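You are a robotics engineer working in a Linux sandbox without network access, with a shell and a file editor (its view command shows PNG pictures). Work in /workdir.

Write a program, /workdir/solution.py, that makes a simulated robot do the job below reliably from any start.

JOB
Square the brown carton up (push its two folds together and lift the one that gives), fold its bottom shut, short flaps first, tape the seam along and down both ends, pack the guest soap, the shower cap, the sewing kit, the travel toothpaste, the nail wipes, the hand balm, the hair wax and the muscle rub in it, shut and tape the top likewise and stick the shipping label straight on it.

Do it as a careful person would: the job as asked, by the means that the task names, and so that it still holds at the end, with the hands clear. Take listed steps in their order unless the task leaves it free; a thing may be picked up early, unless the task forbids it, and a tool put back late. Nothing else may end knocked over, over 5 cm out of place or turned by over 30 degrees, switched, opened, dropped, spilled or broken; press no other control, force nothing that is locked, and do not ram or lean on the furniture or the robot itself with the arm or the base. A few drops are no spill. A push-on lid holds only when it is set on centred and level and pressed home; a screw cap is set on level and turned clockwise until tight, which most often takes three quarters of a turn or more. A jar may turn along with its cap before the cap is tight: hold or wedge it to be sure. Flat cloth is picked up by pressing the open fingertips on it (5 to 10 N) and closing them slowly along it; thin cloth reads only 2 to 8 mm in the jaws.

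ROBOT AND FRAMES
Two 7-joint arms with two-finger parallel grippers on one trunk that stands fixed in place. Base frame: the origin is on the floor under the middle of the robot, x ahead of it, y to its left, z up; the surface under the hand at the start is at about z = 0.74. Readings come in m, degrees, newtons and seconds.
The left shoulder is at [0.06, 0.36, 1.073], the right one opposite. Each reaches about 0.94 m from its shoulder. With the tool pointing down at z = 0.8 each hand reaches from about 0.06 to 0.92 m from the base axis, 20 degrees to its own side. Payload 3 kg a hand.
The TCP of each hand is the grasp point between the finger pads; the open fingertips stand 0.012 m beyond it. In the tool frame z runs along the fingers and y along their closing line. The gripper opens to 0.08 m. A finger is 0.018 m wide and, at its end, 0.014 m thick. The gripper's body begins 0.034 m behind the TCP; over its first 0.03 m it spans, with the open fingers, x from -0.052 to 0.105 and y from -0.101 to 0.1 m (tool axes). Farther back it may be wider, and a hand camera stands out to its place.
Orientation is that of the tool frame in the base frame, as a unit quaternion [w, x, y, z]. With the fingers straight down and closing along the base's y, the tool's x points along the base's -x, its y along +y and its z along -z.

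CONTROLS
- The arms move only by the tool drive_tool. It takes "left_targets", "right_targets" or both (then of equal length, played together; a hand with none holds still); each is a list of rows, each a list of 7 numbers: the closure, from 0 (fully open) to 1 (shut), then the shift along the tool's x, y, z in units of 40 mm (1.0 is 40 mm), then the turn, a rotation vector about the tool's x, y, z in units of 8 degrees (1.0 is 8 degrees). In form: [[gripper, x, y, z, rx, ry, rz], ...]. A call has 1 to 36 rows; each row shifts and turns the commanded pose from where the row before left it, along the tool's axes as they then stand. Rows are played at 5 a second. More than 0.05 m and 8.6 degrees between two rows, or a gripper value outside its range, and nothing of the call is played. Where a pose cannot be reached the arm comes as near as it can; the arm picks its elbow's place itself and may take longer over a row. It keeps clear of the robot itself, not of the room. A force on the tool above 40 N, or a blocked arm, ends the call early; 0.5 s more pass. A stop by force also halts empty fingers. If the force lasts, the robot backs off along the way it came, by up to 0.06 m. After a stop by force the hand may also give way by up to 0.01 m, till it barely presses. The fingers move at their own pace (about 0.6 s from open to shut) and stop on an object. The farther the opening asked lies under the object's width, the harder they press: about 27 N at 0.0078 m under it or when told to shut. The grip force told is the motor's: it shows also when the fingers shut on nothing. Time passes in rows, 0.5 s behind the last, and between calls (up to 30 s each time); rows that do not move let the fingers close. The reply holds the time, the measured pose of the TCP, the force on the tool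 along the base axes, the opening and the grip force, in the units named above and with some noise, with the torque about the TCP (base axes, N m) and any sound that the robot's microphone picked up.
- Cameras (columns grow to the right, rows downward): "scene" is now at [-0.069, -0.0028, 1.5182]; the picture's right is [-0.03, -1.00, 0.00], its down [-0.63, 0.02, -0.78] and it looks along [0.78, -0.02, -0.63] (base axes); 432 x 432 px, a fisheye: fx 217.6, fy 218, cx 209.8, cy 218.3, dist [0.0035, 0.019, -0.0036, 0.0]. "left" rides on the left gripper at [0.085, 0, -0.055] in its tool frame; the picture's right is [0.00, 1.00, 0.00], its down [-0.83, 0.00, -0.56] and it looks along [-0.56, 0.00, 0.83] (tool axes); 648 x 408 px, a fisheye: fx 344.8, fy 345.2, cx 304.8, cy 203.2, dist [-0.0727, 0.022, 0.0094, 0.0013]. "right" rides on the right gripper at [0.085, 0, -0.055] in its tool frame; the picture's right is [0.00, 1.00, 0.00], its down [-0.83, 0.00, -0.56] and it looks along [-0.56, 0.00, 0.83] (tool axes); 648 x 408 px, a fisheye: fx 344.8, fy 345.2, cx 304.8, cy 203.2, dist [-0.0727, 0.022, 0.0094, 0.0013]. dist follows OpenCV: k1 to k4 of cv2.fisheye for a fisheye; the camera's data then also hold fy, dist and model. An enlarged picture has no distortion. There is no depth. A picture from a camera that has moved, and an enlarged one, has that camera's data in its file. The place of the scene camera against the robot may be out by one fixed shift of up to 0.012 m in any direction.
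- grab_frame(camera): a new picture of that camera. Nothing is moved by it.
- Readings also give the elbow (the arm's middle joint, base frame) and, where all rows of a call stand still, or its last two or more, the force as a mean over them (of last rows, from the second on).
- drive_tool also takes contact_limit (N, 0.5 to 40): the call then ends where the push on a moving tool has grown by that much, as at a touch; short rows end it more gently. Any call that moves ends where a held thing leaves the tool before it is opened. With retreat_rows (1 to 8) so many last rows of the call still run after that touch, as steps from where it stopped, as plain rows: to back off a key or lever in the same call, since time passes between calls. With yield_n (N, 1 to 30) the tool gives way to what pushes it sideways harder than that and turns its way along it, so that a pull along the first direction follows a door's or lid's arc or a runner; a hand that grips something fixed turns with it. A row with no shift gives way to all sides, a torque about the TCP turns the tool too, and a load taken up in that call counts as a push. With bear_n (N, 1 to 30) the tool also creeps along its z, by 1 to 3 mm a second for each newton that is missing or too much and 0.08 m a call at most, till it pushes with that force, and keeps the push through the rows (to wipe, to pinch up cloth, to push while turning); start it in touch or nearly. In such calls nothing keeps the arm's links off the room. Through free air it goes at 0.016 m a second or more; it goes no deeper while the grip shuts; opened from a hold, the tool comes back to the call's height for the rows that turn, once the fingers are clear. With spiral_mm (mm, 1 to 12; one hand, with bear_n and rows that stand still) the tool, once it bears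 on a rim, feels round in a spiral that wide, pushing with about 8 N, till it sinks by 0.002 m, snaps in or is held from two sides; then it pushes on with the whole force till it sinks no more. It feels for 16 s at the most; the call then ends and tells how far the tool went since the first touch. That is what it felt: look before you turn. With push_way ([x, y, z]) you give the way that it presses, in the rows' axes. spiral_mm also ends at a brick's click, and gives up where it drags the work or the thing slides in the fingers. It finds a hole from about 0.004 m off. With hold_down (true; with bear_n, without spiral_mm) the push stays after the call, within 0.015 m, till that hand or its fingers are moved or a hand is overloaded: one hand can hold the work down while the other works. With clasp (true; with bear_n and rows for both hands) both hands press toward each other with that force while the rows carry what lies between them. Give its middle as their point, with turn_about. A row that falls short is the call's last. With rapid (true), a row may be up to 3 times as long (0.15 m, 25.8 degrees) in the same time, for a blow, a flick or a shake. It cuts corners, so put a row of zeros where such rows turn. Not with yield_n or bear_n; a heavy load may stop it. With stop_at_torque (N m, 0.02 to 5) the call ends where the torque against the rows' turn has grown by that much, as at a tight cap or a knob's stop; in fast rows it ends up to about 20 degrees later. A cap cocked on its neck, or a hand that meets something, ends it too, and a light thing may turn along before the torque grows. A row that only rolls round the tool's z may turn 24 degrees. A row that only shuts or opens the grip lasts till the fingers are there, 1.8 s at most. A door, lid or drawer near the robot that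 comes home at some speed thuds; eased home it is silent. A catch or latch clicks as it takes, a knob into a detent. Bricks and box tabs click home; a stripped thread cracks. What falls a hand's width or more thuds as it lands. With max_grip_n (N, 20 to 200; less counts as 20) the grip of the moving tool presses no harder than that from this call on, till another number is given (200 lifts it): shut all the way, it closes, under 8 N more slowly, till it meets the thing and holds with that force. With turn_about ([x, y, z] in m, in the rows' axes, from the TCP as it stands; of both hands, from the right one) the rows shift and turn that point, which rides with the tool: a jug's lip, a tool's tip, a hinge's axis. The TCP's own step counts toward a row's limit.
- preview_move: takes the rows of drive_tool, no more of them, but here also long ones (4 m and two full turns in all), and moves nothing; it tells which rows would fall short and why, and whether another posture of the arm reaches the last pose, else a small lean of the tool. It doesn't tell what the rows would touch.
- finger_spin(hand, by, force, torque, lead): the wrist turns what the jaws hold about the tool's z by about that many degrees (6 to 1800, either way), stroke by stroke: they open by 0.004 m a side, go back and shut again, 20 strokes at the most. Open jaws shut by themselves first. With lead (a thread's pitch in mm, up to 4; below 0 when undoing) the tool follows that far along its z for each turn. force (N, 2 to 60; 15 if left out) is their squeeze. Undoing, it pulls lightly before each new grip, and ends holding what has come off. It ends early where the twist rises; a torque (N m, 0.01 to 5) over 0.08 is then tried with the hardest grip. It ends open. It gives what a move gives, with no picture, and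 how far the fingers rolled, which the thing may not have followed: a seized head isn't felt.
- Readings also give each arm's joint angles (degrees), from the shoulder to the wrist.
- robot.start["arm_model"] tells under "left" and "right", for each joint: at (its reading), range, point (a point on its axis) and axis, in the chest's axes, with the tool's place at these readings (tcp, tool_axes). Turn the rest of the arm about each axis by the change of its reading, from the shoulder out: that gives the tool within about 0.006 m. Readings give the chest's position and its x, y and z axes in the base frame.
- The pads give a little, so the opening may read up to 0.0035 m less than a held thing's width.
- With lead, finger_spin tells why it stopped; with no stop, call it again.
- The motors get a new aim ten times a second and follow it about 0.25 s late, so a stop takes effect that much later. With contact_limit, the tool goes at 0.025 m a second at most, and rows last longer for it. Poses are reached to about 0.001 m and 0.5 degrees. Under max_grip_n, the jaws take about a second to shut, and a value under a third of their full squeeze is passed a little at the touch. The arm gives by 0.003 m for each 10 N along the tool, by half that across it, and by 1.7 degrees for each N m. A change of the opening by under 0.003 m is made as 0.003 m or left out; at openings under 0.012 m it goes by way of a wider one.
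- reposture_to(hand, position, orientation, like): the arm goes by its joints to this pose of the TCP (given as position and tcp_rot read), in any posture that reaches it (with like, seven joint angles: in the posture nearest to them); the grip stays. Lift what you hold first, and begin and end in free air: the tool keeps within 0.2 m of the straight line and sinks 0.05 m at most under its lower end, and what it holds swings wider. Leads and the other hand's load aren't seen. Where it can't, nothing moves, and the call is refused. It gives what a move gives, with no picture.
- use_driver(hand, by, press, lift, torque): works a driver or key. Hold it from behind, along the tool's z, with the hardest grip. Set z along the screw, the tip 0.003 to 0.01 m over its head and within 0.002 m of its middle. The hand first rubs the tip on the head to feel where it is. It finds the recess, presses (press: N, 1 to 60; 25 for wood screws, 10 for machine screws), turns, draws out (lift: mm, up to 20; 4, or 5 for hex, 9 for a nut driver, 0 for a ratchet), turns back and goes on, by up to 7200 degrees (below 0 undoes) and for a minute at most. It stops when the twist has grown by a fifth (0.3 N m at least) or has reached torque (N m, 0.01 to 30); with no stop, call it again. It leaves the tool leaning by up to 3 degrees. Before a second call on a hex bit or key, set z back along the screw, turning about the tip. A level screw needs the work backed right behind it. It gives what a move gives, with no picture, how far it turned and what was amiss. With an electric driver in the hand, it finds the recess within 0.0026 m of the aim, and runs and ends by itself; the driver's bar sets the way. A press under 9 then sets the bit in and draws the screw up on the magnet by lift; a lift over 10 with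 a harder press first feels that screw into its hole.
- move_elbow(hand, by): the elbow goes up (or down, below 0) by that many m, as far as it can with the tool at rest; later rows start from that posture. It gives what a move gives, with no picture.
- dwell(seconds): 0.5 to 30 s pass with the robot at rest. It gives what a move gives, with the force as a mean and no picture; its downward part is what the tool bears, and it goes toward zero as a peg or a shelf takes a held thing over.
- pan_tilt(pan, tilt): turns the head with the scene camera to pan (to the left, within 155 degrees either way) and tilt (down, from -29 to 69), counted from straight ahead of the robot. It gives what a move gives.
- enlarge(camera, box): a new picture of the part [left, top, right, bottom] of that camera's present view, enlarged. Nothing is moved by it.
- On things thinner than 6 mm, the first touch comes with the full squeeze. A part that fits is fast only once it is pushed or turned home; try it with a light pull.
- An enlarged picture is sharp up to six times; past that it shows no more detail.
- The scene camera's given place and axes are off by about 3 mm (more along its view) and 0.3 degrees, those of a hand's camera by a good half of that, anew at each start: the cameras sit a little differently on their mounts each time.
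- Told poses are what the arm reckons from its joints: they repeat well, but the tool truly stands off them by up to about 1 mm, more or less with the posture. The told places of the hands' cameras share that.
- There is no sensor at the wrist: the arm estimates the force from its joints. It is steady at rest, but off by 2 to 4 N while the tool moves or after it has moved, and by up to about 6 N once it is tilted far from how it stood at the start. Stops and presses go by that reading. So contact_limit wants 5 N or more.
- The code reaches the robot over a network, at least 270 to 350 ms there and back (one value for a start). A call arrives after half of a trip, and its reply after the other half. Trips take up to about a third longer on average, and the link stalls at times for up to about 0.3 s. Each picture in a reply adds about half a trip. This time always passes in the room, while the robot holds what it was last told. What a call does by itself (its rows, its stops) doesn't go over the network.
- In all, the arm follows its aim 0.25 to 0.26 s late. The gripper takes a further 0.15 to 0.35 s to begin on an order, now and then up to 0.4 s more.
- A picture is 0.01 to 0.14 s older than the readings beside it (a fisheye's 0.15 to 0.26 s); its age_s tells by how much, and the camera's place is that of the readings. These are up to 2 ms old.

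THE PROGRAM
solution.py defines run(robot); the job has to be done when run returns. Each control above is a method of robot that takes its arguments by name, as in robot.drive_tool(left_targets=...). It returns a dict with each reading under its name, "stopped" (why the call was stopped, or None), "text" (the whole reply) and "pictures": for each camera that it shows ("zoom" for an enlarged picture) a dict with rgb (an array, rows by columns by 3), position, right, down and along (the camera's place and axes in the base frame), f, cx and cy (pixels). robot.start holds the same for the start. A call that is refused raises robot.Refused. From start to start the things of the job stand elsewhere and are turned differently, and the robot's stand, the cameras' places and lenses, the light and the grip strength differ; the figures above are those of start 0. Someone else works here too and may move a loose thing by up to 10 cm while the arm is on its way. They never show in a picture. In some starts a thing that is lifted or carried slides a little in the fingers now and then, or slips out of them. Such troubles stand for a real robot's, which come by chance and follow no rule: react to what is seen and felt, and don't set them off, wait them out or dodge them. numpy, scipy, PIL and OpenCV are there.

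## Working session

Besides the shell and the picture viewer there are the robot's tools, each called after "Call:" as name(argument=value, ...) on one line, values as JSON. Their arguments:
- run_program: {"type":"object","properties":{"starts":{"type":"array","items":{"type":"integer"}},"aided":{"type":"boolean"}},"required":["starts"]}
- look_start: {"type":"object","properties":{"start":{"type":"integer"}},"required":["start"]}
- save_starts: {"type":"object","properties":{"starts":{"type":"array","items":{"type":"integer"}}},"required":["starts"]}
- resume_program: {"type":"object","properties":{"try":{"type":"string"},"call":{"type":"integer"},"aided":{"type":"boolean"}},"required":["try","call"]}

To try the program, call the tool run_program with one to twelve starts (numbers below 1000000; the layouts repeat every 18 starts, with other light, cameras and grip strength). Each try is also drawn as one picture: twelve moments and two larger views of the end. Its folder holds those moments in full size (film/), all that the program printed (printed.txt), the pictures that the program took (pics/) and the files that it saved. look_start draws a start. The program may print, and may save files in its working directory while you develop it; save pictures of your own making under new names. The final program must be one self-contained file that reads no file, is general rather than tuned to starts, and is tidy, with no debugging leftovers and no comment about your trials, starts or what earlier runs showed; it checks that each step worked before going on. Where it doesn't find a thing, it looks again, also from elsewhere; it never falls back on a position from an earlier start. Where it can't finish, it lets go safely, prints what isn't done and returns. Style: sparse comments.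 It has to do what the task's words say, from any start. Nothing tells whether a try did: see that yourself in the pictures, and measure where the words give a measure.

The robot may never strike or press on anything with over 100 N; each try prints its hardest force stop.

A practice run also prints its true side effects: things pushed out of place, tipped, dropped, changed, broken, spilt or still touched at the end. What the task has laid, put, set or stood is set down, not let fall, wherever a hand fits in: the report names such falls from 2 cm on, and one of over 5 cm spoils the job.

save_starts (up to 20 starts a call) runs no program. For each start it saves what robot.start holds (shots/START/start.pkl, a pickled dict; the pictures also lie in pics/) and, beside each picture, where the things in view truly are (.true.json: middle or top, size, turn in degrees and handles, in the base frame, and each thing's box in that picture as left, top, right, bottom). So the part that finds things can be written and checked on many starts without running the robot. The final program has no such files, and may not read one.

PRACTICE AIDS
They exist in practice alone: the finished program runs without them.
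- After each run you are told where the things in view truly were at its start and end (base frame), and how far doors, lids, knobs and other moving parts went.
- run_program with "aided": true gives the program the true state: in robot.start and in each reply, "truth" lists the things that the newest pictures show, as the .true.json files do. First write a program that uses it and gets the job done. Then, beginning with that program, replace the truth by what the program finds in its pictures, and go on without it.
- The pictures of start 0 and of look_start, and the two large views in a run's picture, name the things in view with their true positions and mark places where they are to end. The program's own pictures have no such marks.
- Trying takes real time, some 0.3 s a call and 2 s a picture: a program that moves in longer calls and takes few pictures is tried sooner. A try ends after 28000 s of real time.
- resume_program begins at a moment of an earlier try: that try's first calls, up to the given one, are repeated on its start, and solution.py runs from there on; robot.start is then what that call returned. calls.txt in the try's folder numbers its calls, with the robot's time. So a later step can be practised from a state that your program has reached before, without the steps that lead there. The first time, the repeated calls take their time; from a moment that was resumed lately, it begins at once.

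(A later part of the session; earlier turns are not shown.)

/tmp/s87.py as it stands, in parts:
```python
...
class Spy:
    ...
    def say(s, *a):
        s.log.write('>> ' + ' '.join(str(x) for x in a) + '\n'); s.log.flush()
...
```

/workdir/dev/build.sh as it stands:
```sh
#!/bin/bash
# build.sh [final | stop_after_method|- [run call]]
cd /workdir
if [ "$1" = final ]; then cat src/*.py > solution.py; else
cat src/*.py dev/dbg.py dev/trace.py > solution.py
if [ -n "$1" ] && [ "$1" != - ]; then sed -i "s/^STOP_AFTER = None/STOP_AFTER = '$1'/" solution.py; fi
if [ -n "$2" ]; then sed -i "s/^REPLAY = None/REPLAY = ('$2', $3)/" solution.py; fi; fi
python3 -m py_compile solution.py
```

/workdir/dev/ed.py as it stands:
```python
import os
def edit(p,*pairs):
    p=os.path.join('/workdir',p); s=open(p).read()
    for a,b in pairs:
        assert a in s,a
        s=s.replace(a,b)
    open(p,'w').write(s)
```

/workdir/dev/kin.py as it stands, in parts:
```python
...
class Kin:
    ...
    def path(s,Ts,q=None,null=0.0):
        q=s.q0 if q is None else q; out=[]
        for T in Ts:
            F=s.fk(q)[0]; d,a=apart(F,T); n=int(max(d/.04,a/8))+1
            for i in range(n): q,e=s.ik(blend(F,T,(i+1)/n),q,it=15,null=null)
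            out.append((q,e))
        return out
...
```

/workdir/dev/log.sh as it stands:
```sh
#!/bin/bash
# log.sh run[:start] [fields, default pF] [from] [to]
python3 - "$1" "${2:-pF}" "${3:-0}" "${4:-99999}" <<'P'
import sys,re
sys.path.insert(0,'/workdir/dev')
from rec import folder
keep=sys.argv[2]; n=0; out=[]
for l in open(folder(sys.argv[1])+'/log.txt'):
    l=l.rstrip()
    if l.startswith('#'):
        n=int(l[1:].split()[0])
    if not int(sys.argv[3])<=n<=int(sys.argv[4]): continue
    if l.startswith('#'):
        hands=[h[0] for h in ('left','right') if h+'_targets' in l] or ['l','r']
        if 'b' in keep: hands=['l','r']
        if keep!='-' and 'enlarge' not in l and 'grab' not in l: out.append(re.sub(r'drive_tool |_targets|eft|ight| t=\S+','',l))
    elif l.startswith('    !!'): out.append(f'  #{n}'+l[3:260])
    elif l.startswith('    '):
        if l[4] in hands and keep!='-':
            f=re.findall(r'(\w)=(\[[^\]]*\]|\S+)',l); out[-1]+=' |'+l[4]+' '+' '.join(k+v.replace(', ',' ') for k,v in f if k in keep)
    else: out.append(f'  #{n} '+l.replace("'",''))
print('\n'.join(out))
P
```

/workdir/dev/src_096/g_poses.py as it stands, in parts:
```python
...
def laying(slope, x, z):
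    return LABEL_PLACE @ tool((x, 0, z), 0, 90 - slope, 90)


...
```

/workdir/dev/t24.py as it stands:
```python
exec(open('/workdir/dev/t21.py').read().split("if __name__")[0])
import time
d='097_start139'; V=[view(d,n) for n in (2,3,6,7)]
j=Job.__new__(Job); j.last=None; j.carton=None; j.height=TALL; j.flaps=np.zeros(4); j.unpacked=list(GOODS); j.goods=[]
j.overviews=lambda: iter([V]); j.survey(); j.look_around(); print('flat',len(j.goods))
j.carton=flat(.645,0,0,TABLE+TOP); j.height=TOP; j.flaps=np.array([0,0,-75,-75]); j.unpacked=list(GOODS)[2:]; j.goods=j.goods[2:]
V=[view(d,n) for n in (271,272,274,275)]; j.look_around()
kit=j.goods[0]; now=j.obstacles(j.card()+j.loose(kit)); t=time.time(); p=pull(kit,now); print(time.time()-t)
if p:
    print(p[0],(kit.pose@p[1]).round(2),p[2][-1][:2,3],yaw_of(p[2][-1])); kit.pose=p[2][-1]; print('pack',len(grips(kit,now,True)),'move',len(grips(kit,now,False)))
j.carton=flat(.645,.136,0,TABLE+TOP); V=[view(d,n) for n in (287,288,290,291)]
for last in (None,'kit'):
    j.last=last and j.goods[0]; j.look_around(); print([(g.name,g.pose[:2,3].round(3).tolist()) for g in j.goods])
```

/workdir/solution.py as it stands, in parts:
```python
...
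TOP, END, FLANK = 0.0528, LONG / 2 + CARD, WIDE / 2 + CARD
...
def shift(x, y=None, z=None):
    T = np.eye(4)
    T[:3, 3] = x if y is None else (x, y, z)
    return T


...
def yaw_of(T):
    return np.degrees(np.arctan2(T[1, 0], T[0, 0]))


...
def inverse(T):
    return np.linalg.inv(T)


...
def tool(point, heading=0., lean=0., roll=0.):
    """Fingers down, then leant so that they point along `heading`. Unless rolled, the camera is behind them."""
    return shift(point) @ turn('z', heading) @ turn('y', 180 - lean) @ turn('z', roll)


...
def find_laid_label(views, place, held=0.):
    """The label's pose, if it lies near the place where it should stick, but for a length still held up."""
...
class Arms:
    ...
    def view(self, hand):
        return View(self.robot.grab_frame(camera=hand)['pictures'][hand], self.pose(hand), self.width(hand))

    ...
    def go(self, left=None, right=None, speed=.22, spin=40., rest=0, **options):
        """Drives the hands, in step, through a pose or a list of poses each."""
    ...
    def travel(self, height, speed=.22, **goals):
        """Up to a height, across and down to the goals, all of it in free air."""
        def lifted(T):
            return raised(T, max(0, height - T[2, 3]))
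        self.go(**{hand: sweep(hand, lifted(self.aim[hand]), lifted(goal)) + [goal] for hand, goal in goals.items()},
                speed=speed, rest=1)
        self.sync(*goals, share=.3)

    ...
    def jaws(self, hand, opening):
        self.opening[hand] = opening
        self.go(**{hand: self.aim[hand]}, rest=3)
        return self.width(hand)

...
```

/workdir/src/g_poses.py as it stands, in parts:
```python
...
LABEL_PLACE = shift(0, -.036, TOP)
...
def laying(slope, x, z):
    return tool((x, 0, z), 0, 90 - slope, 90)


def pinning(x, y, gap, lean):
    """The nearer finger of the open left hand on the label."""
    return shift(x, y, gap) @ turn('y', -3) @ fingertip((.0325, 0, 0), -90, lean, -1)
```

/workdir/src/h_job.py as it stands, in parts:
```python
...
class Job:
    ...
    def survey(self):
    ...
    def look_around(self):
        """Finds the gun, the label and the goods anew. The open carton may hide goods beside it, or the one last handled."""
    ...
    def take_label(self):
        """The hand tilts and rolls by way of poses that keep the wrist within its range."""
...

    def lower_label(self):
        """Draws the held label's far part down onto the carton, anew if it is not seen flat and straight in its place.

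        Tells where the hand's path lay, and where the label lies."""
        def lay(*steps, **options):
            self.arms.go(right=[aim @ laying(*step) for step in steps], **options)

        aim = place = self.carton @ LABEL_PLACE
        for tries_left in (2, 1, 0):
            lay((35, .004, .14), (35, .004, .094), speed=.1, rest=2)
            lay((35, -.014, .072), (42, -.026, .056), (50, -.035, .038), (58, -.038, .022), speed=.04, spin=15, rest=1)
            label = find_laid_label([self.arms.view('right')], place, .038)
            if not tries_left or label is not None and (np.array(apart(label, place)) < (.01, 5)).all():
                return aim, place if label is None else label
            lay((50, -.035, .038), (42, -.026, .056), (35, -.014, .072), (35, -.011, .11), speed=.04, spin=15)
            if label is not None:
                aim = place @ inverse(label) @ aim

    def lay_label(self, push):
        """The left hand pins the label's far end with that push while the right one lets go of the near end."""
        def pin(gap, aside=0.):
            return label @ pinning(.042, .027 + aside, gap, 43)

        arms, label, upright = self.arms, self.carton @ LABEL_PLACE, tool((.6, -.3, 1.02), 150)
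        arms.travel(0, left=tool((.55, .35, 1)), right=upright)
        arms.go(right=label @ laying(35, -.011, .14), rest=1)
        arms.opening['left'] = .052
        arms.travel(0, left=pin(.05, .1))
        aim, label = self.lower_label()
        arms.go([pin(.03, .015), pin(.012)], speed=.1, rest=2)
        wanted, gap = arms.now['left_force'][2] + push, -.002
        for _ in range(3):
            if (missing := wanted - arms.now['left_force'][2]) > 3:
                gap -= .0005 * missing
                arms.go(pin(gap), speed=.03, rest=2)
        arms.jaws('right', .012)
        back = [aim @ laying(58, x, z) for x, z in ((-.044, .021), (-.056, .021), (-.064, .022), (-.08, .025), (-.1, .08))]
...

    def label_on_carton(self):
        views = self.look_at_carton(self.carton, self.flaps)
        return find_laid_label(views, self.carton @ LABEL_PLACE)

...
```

View /tmp/a.png

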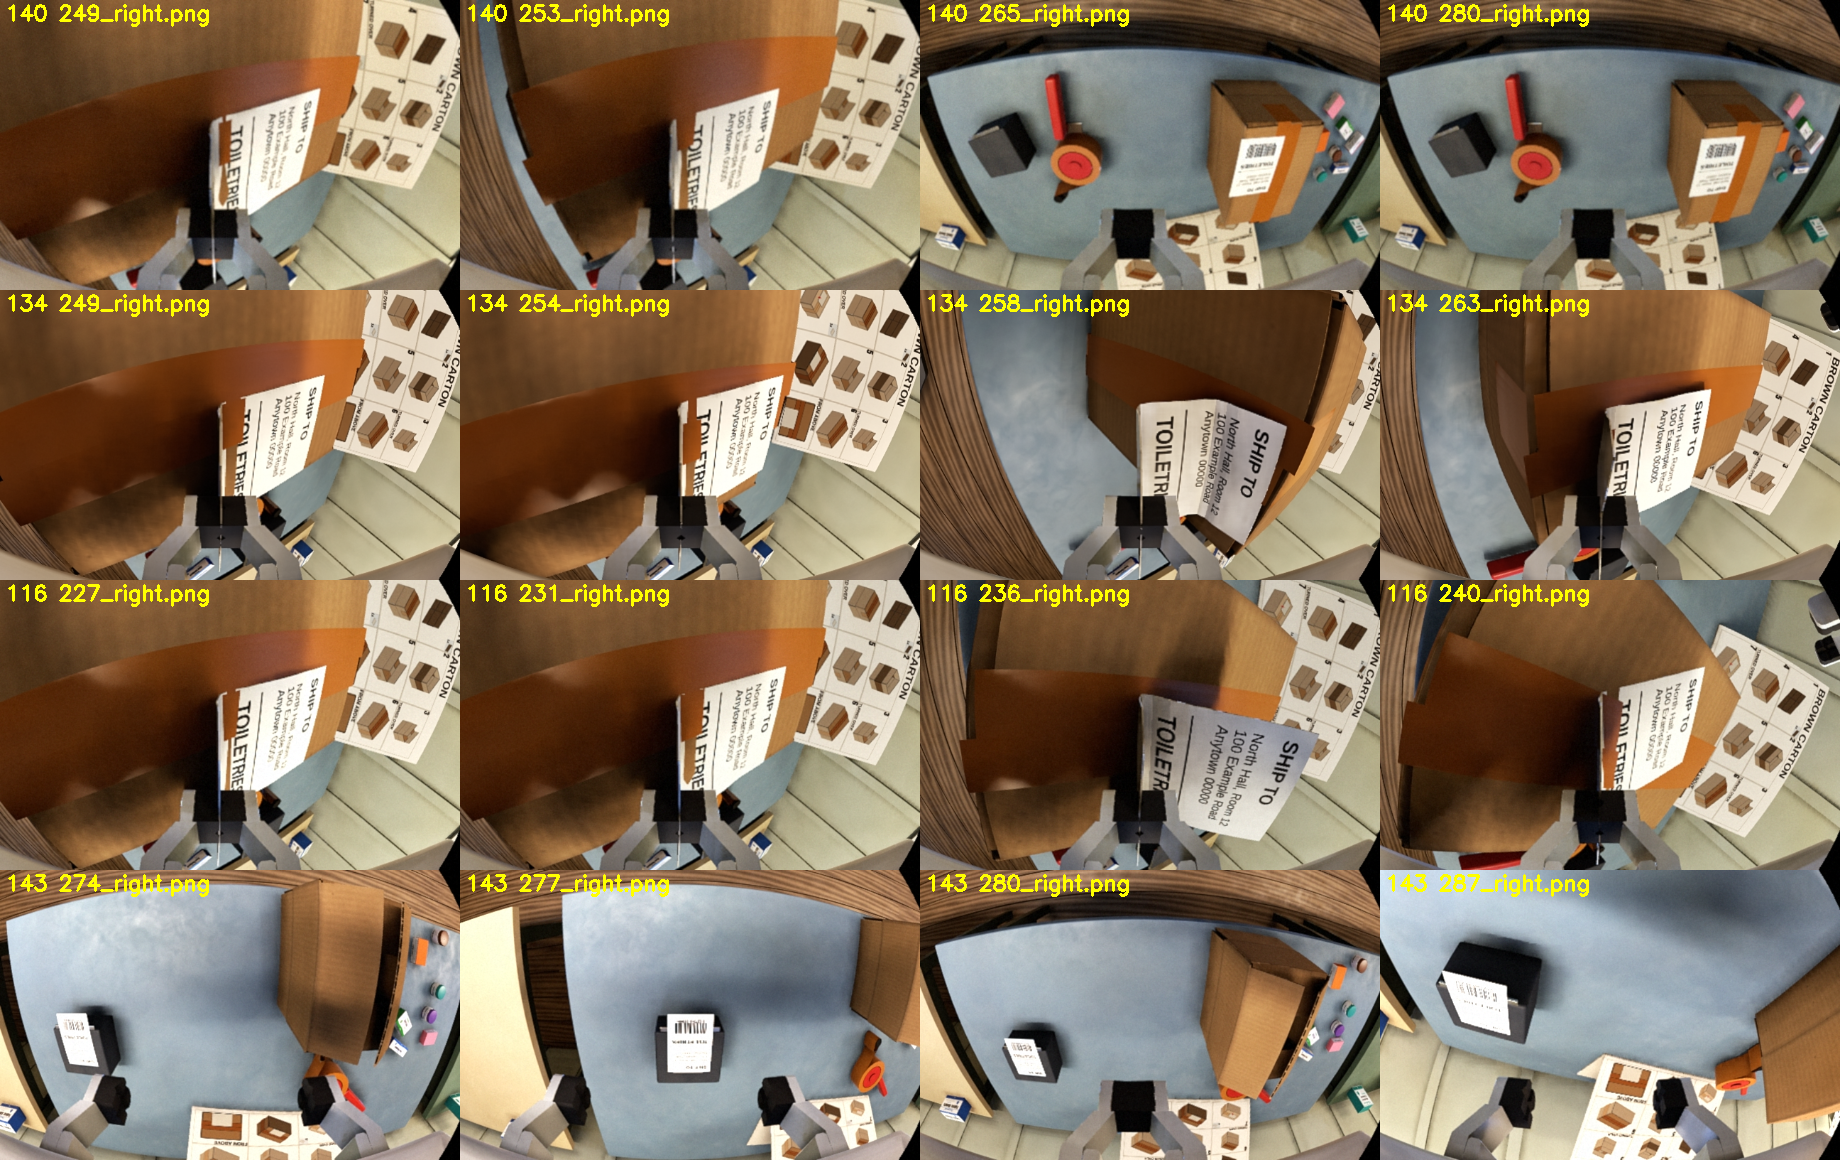

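```bash
cd /workdir; python3 - <<'E'
import sys; sys.path.insert(0,'dev')
from ed import edit
edit('src/g_poses.py',('return tool((x, 0, z), 0, 90 - slope, 90)','return LABEL_PLACE @ tool((x, 0, z), 0, 90 - slope, 90)'))
s=open('src/h_job.py').read()
a,b=s.index('    def lower_label(self):'),s.index('    def label_on_carton(self):')
s=s[:a]+'''    def lower_label(self):
        """Lowers the held label's far part onto the carton, anew if it is not seen to lie there, and tells where it lies."""
        place = self.carton @ LABEL_PLACE
        down = [(35, -.011, .085), (35, -.014, .072), (42, -.026, .056), (50, -.035, .038), (58, -.038, .022)]
        for steps in (down, down[-2::-1] + [(35, -.011, .11)] + down):
            self.arms.go(right=[self.carton @ laying(*step) for step in steps], speed=.04, spin=15, rest=1)
            if (label := find_laid_label([self.arms.view('right')], place, .038)) is not None:
                return label
        return place

    def lay_label(self, push):
        """The left hand pins the label's far end with that push while the right one lets go of the near end."""
        def pin(gap, aside=0.):
            return label @ pinning(.042, .027 + aside, gap, 43)

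        arms, carton, upright = self.arms, self.carton, tool((.6, -.3, 1.02), 150)
        label = carton @ LABEL_PLACE
        arms.travel(0, left=tool((.55, .35, 1)), right=upright)
        arms.go(right=carton @ laying(35, -.011, .14), rest=1)
        arms.opening['left'] = .052
        arms.travel(0, left=pin(.05, .1))
        label = self.lower_label()
        arms.go([pin(.03, .015), pin(.012)], speed=.1, rest=2)
        wanted, gap = arms.now['left_force'][2] + push, -.002
        for _ in range(3):
            if (missing := wanted - arms.now['left_force'][2]) > 3:
                gap -= .0005 * missing
                arms.go(pin(gap), speed=.03, rest=2)
        arms.jaws('right', .012)
        back = [carton @ laying(58, x, z) for x, z in ((-.044, .021), (-.056, .021), (-.064, .022), (-.08, .025), (-.1, .08))]
        arms.go(right=back[:-1], speed=.02)
        arms.go(right=[back[-1], shift(0, -.2, .06) @ back[-1], upright])
        arms.go(pin(.012), speed=.03)
        arms.go([pin(.04), pin(.1, .1)])

'''+s[b:]
open('src/h_job.py','w').write(s)
E
cat > dev/x20.py <<'E'
def exp(r):
    j=Job(r); a=j.arms; j.height=TOP
    j.survey(); j.look_around()
    j.carton=carton=j.tube@shift(0,-.1,.0135-TOP); place=carton@LABEL_PLACE
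    G=globals(); f0=G['find_laid_label']
    def found(views,p,held=0.):
        out=f0(views,p,held)
        r.say('fit',held,None if out is None else ((inverse(p)@out)[:2,3].round(4).tolist(),round(yaw_of(inverse(p)@out),1))); return out
    G['find_laid_label']=found
    j.take_label(); j.lay_label(15); r.say('END')
E
dev/exp.sh x20.py; python3 -m pyflakes solution.py 2>&1 | head -3
```

```text
python3.13: No module named pyflakes
```

Call:
run_program(starts=[140], aided=true)

```text
start 140: the program ran to its end; ended at 88 s after 33 calls; force stops 0; side effects: none; picture: runs/101_start140/film.png
truly, at the start (base frame, m): brown carton middle [0.662, -0.034, 0.742], turned -84.0 degrees; guest soap middle [0.663, 0.153, 0.753], turned -131.0 degrees; brown carton inside top [0.618, -0.038, 0.818], turned -84.0 degrees; shower cap middle [0.609, 0.262, 0.752], turned 168.0 degrees; sewing kit middle [0.708, 0.286, 0.751], turned -170.0 degrees; travel toothpaste middle [0.856, 0.126, 0.753], turned -102.0 degrees; nail wipes middle [0.943, 0.253, 0.755], turned 122.0 degrees; hand balm middle [0.761, 0.188, 0.758], turned 153.0 degrees; hair wax middle [0.854, 0.035, 0.758], turned -90.0 degrees; muscle rub middle [0.829, 0.35, 0.758], turned 151.0 degrees; shipping label middle [0.678, -0.53, 0.815], turned -75.0 degrees; brown carton back bottom flap middle [0.588, -0.192, 0.751], turned to 0.0 degrees (shut 90.0, open 0.0); red tape gun middle [0.71, -0.35, 0.769], turned 1.0 degrees; brown carton back wall middle [0.677, -0.183, 0.751], turned to 178.0 degrees (shut 90.0, open 0.0); brown carton back top flap middle [0.765, -0.174, 0.751], turned to 0.0 degrees (shut 90.0, open 0.0); label feeder middle [0.703, -0.523, 0.777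], turned -75.0 degrees
truly, at the end (base frame, m): guest soap middle [0.663, 0.153, 0.753], turned -131.0 degrees; brown carton inside top [0.615, -0.038, 0.818], turned -84.0 degrees; shower cap middle [0.609, 0.262, 0.752], turned 168.0 degrees; sewing kit middle [0.708, 0.286, 0.751], turned -170.0 degrees; travel toothpaste middle [0.856, 0.126, 0.753], turned -102.0 degrees; nail wipes middle [0.943, 0.253, 0.755], turned 122.0 degrees; hand balm middle [0.761, 0.188, 0.758], turned 153.0 degrees; hair wax middle [0.854, 0.035, 0.758], turned -90.0 degrees; muscle rub middle [0.829, 0.35, 0.758], turned 151.0 degrees; shipping label middle [0.674, -0.169, 0.753], turned -84.0 degrees; brown carton left top flap middle [0.74, 0.009, 0.748], turned to 0.3 degrees (shut 90.0, open 0.0); brown carton front top flap middle [0.747, -0.025, 0.742], turned to 0.0 degrees (shut 90.0, open 0.0); brown carton left wall middle [0.655, 0.001, 0.748], turned to 2.0 degrees (shut 90.0, open 0.0); brown carton back top flap middle [0.762, -0.174, 0.751], turned to 0.0 degrees (shut 90.0, open 0.0); brown carton back wall middle [0.674, -0.183, 0.751], turned to 178.0 degrees (shut 90.0, open 0.0); brown carton left bottom flap middle [0.571, -0.007, 0.748], turned to 0.0 degrees (shut 90.0, open 0.0)
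truly, parts that move: brown carton back bottom flap turns from 90 (shut) to 0 (open) degrees: 0 at the start, 0 to 0 on the way, 0 at the end; brown carton back wall turns from 90 (shut) to 0 (open) degrees: 178 at the start, 178 to 178 on the way, 178 at the end; brown carton back top flap turns from 90 (shut) to 0 (open) degrees: 0 at the start, 0 to 0 on the way, 0 at the end; brown carton front bottom flap turns from 90 (shut) to 0 (open) degrees: 0 at the start, 0 to 0.1 on the way, 0.1 at the end; brown carton left wall turns from 90 (shut) to 0 (open) degrees: 2 at the start, 2 to 2 on the way, 2 at the end; brown carton left top flap turns from 90 (shut) to 0 (open) degrees: 0 at the start, 0 to 0.3 on the way, 0.3 at the end; brown carton left bottom flap turns from 90 (shut) to 0 (open) degrees: 0 at the start, 0 to 0 on the way, 0 at the end; brown carton front top flap turns from 90 (shut) to 0 (open) degrees: 0 at the start, 0 to 0.1 on the way, 0 at the end
```

```bash
cd /workdir; dev/build.sh final; dev/log.sh 101:140 - | cut -c1-200; diff dev/solution_096.py solution.py | grep '^>' | cut -c1-150 | head -110; grep -n 'find_stuck_label\|open(\|truth\|Spy' solution.py; python3 -c "import solution; print(solution.run)"; python3 dev/t24.py | cut -c1-120 | tail -n 4
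```

```text
  #26 >> fit 0.038 ([-0.0055, 0.0025], np.float64(1.5))
  #33 >> END
> def find_laid_label(views, place, held=0.):
>     """The label's pose, if it lies near the place where it should stick, but for a length still held up."""
>         lying = block((held - LABEL_LONG / 2, LABEL_LONG / 2), (-LABEL_WIDE / 2, LABEL_WIDE / 2), [0])
>         return placed(place @ flat(x, y, yaw, 0), [lying])
>     """A hand, its shut fingertips' pose on the good's top, and the poses through which they draw it to where it can be taken."""
>     reaching = [(short, lean, aside) for short in (0, .004, .008) for lean in (30, 35, 40, 45) for aside in (0, -15, 15)]
>     upright = [[(0, 10, aside)] for aside in range(0, 360, 30)]
>     for tries in (reaching, *upright):
>         presses = np.array([fingertip(middle - short * np.array([*way(outward), 0]), outward + 180 + aside, -lean, 1)
>                             for short, lean, aside in tries])
>         fine = obstacles.cost(hand, presses, 0, .712) < np.inf
>         if fine.any():
>             press = inverse(good.pose) @ presses[fine.argmax()]
>             for path in free_slides(good, obstacles, outward):
>                 end = Good(good.name, good.size, good.round, path[-1])
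>                 if (obstacles.cost(hand, path @ press, 0, .712) < np.inf).all() and grips(end, obstacles, False, .698):
>                     return hand, press, path
> 
> 
> def free_slides(good, obstacles, outward):
>                 if not any(Plan.at(obstacles.heights, good.shape(pose)[0]).any() for pose in path[1:]):
>                     yield path
>         """Finds the gun, the label and the goods anew. The open carton may hide goods beside it, or the one last handled."""
>         covered = Plan.grown(Plan.heights(self.card()), .05) * (self.height == TOP) > 0
>         hidden = {good.name: good for good in self.goods if good is not self.last and Plan.at(covered, good.pose[:3, 3])}
>         known = hidden | {good.name: good for good in self.goods}
>         self.goods = [known[name] for name in self.unpacked if name in known]
>         excused = {self.last.name} if self.height == TOP and self.last else set()
>         require(set(self.unpacked) - set(known) <= excused, 'one of the goods is lost')
>     def lower_label(self):
>         """Lowers the held label's far part onto the carton, anew if it is not seen to lie there, and tells where it lies."""
>         place = self.carton @ LABEL_PLACE
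>         down = [(35, -.011, .085), (35, -.014, .072), (42, -.026, .056), (50, -.035, .038), (58, -.038, .022)]
>         for steps in (down, down[-2::-1] + [(35, -.011, .11)] + down):
>             self.arms.go(right=[self.carton @ laying(*step) for step in steps], speed=.04, spin=15, rest=1)
>             if (label := find_laid_label([self.arms.view('right')], place, .038)) is not None:
>                 return label
>         return place
> 
>         def pin(gap, aside=0.):
>             return label @ pinning(.042, .027 + aside, gap, 43)
>         label = carton @ LABEL_PLACE
>         arms.go(right=carton @ laying(35, -.011, .14), rest=1)
>         arms.travel(0, left=pin(.05, .1))
>         label = self.lower_label()
>         arms.go([pin(.03, .015), pin(.012)], speed=.1, rest=2)
>         back = [carton @ laying(58, x, z) for x, z in ((-.044, .021), (-.056, .021), (-.064, .022), (-.08, .025), (-.1, .08))]
>         arms.go(right=back[:-1], speed=.02)
>         arms.go(right=[back[-1], shift(0, -.2, .06) @ back[-1], upright])
>         arms.go([pin(.04), pin(.1, .1)])
>         return find_laid_label(views, self.carton @ LABEL_PLACE)
1206:    def pop_open(self):
1223:    def bend_open(self):
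1228:            if self.pop_open():
<function run at 0x7f073eabc400>
 [ 0.    0.    0.    1.  ]] [ 0.69522557 -0.48266587] 61.68750000000001
pack 0 move 2
[('sewing kit', [0.734, -0.491]), ('travel toothpaste', [0.79, 0.426]), ('nail wipes', [0.726, 0.488]), ('hand balm', [0
[('sewing kit', [0.734, -0.491]), ('travel toothpaste', [0.79, 0.426]), ('nail wipes', [0.726, 0.488]), ('hand balm', [0
```

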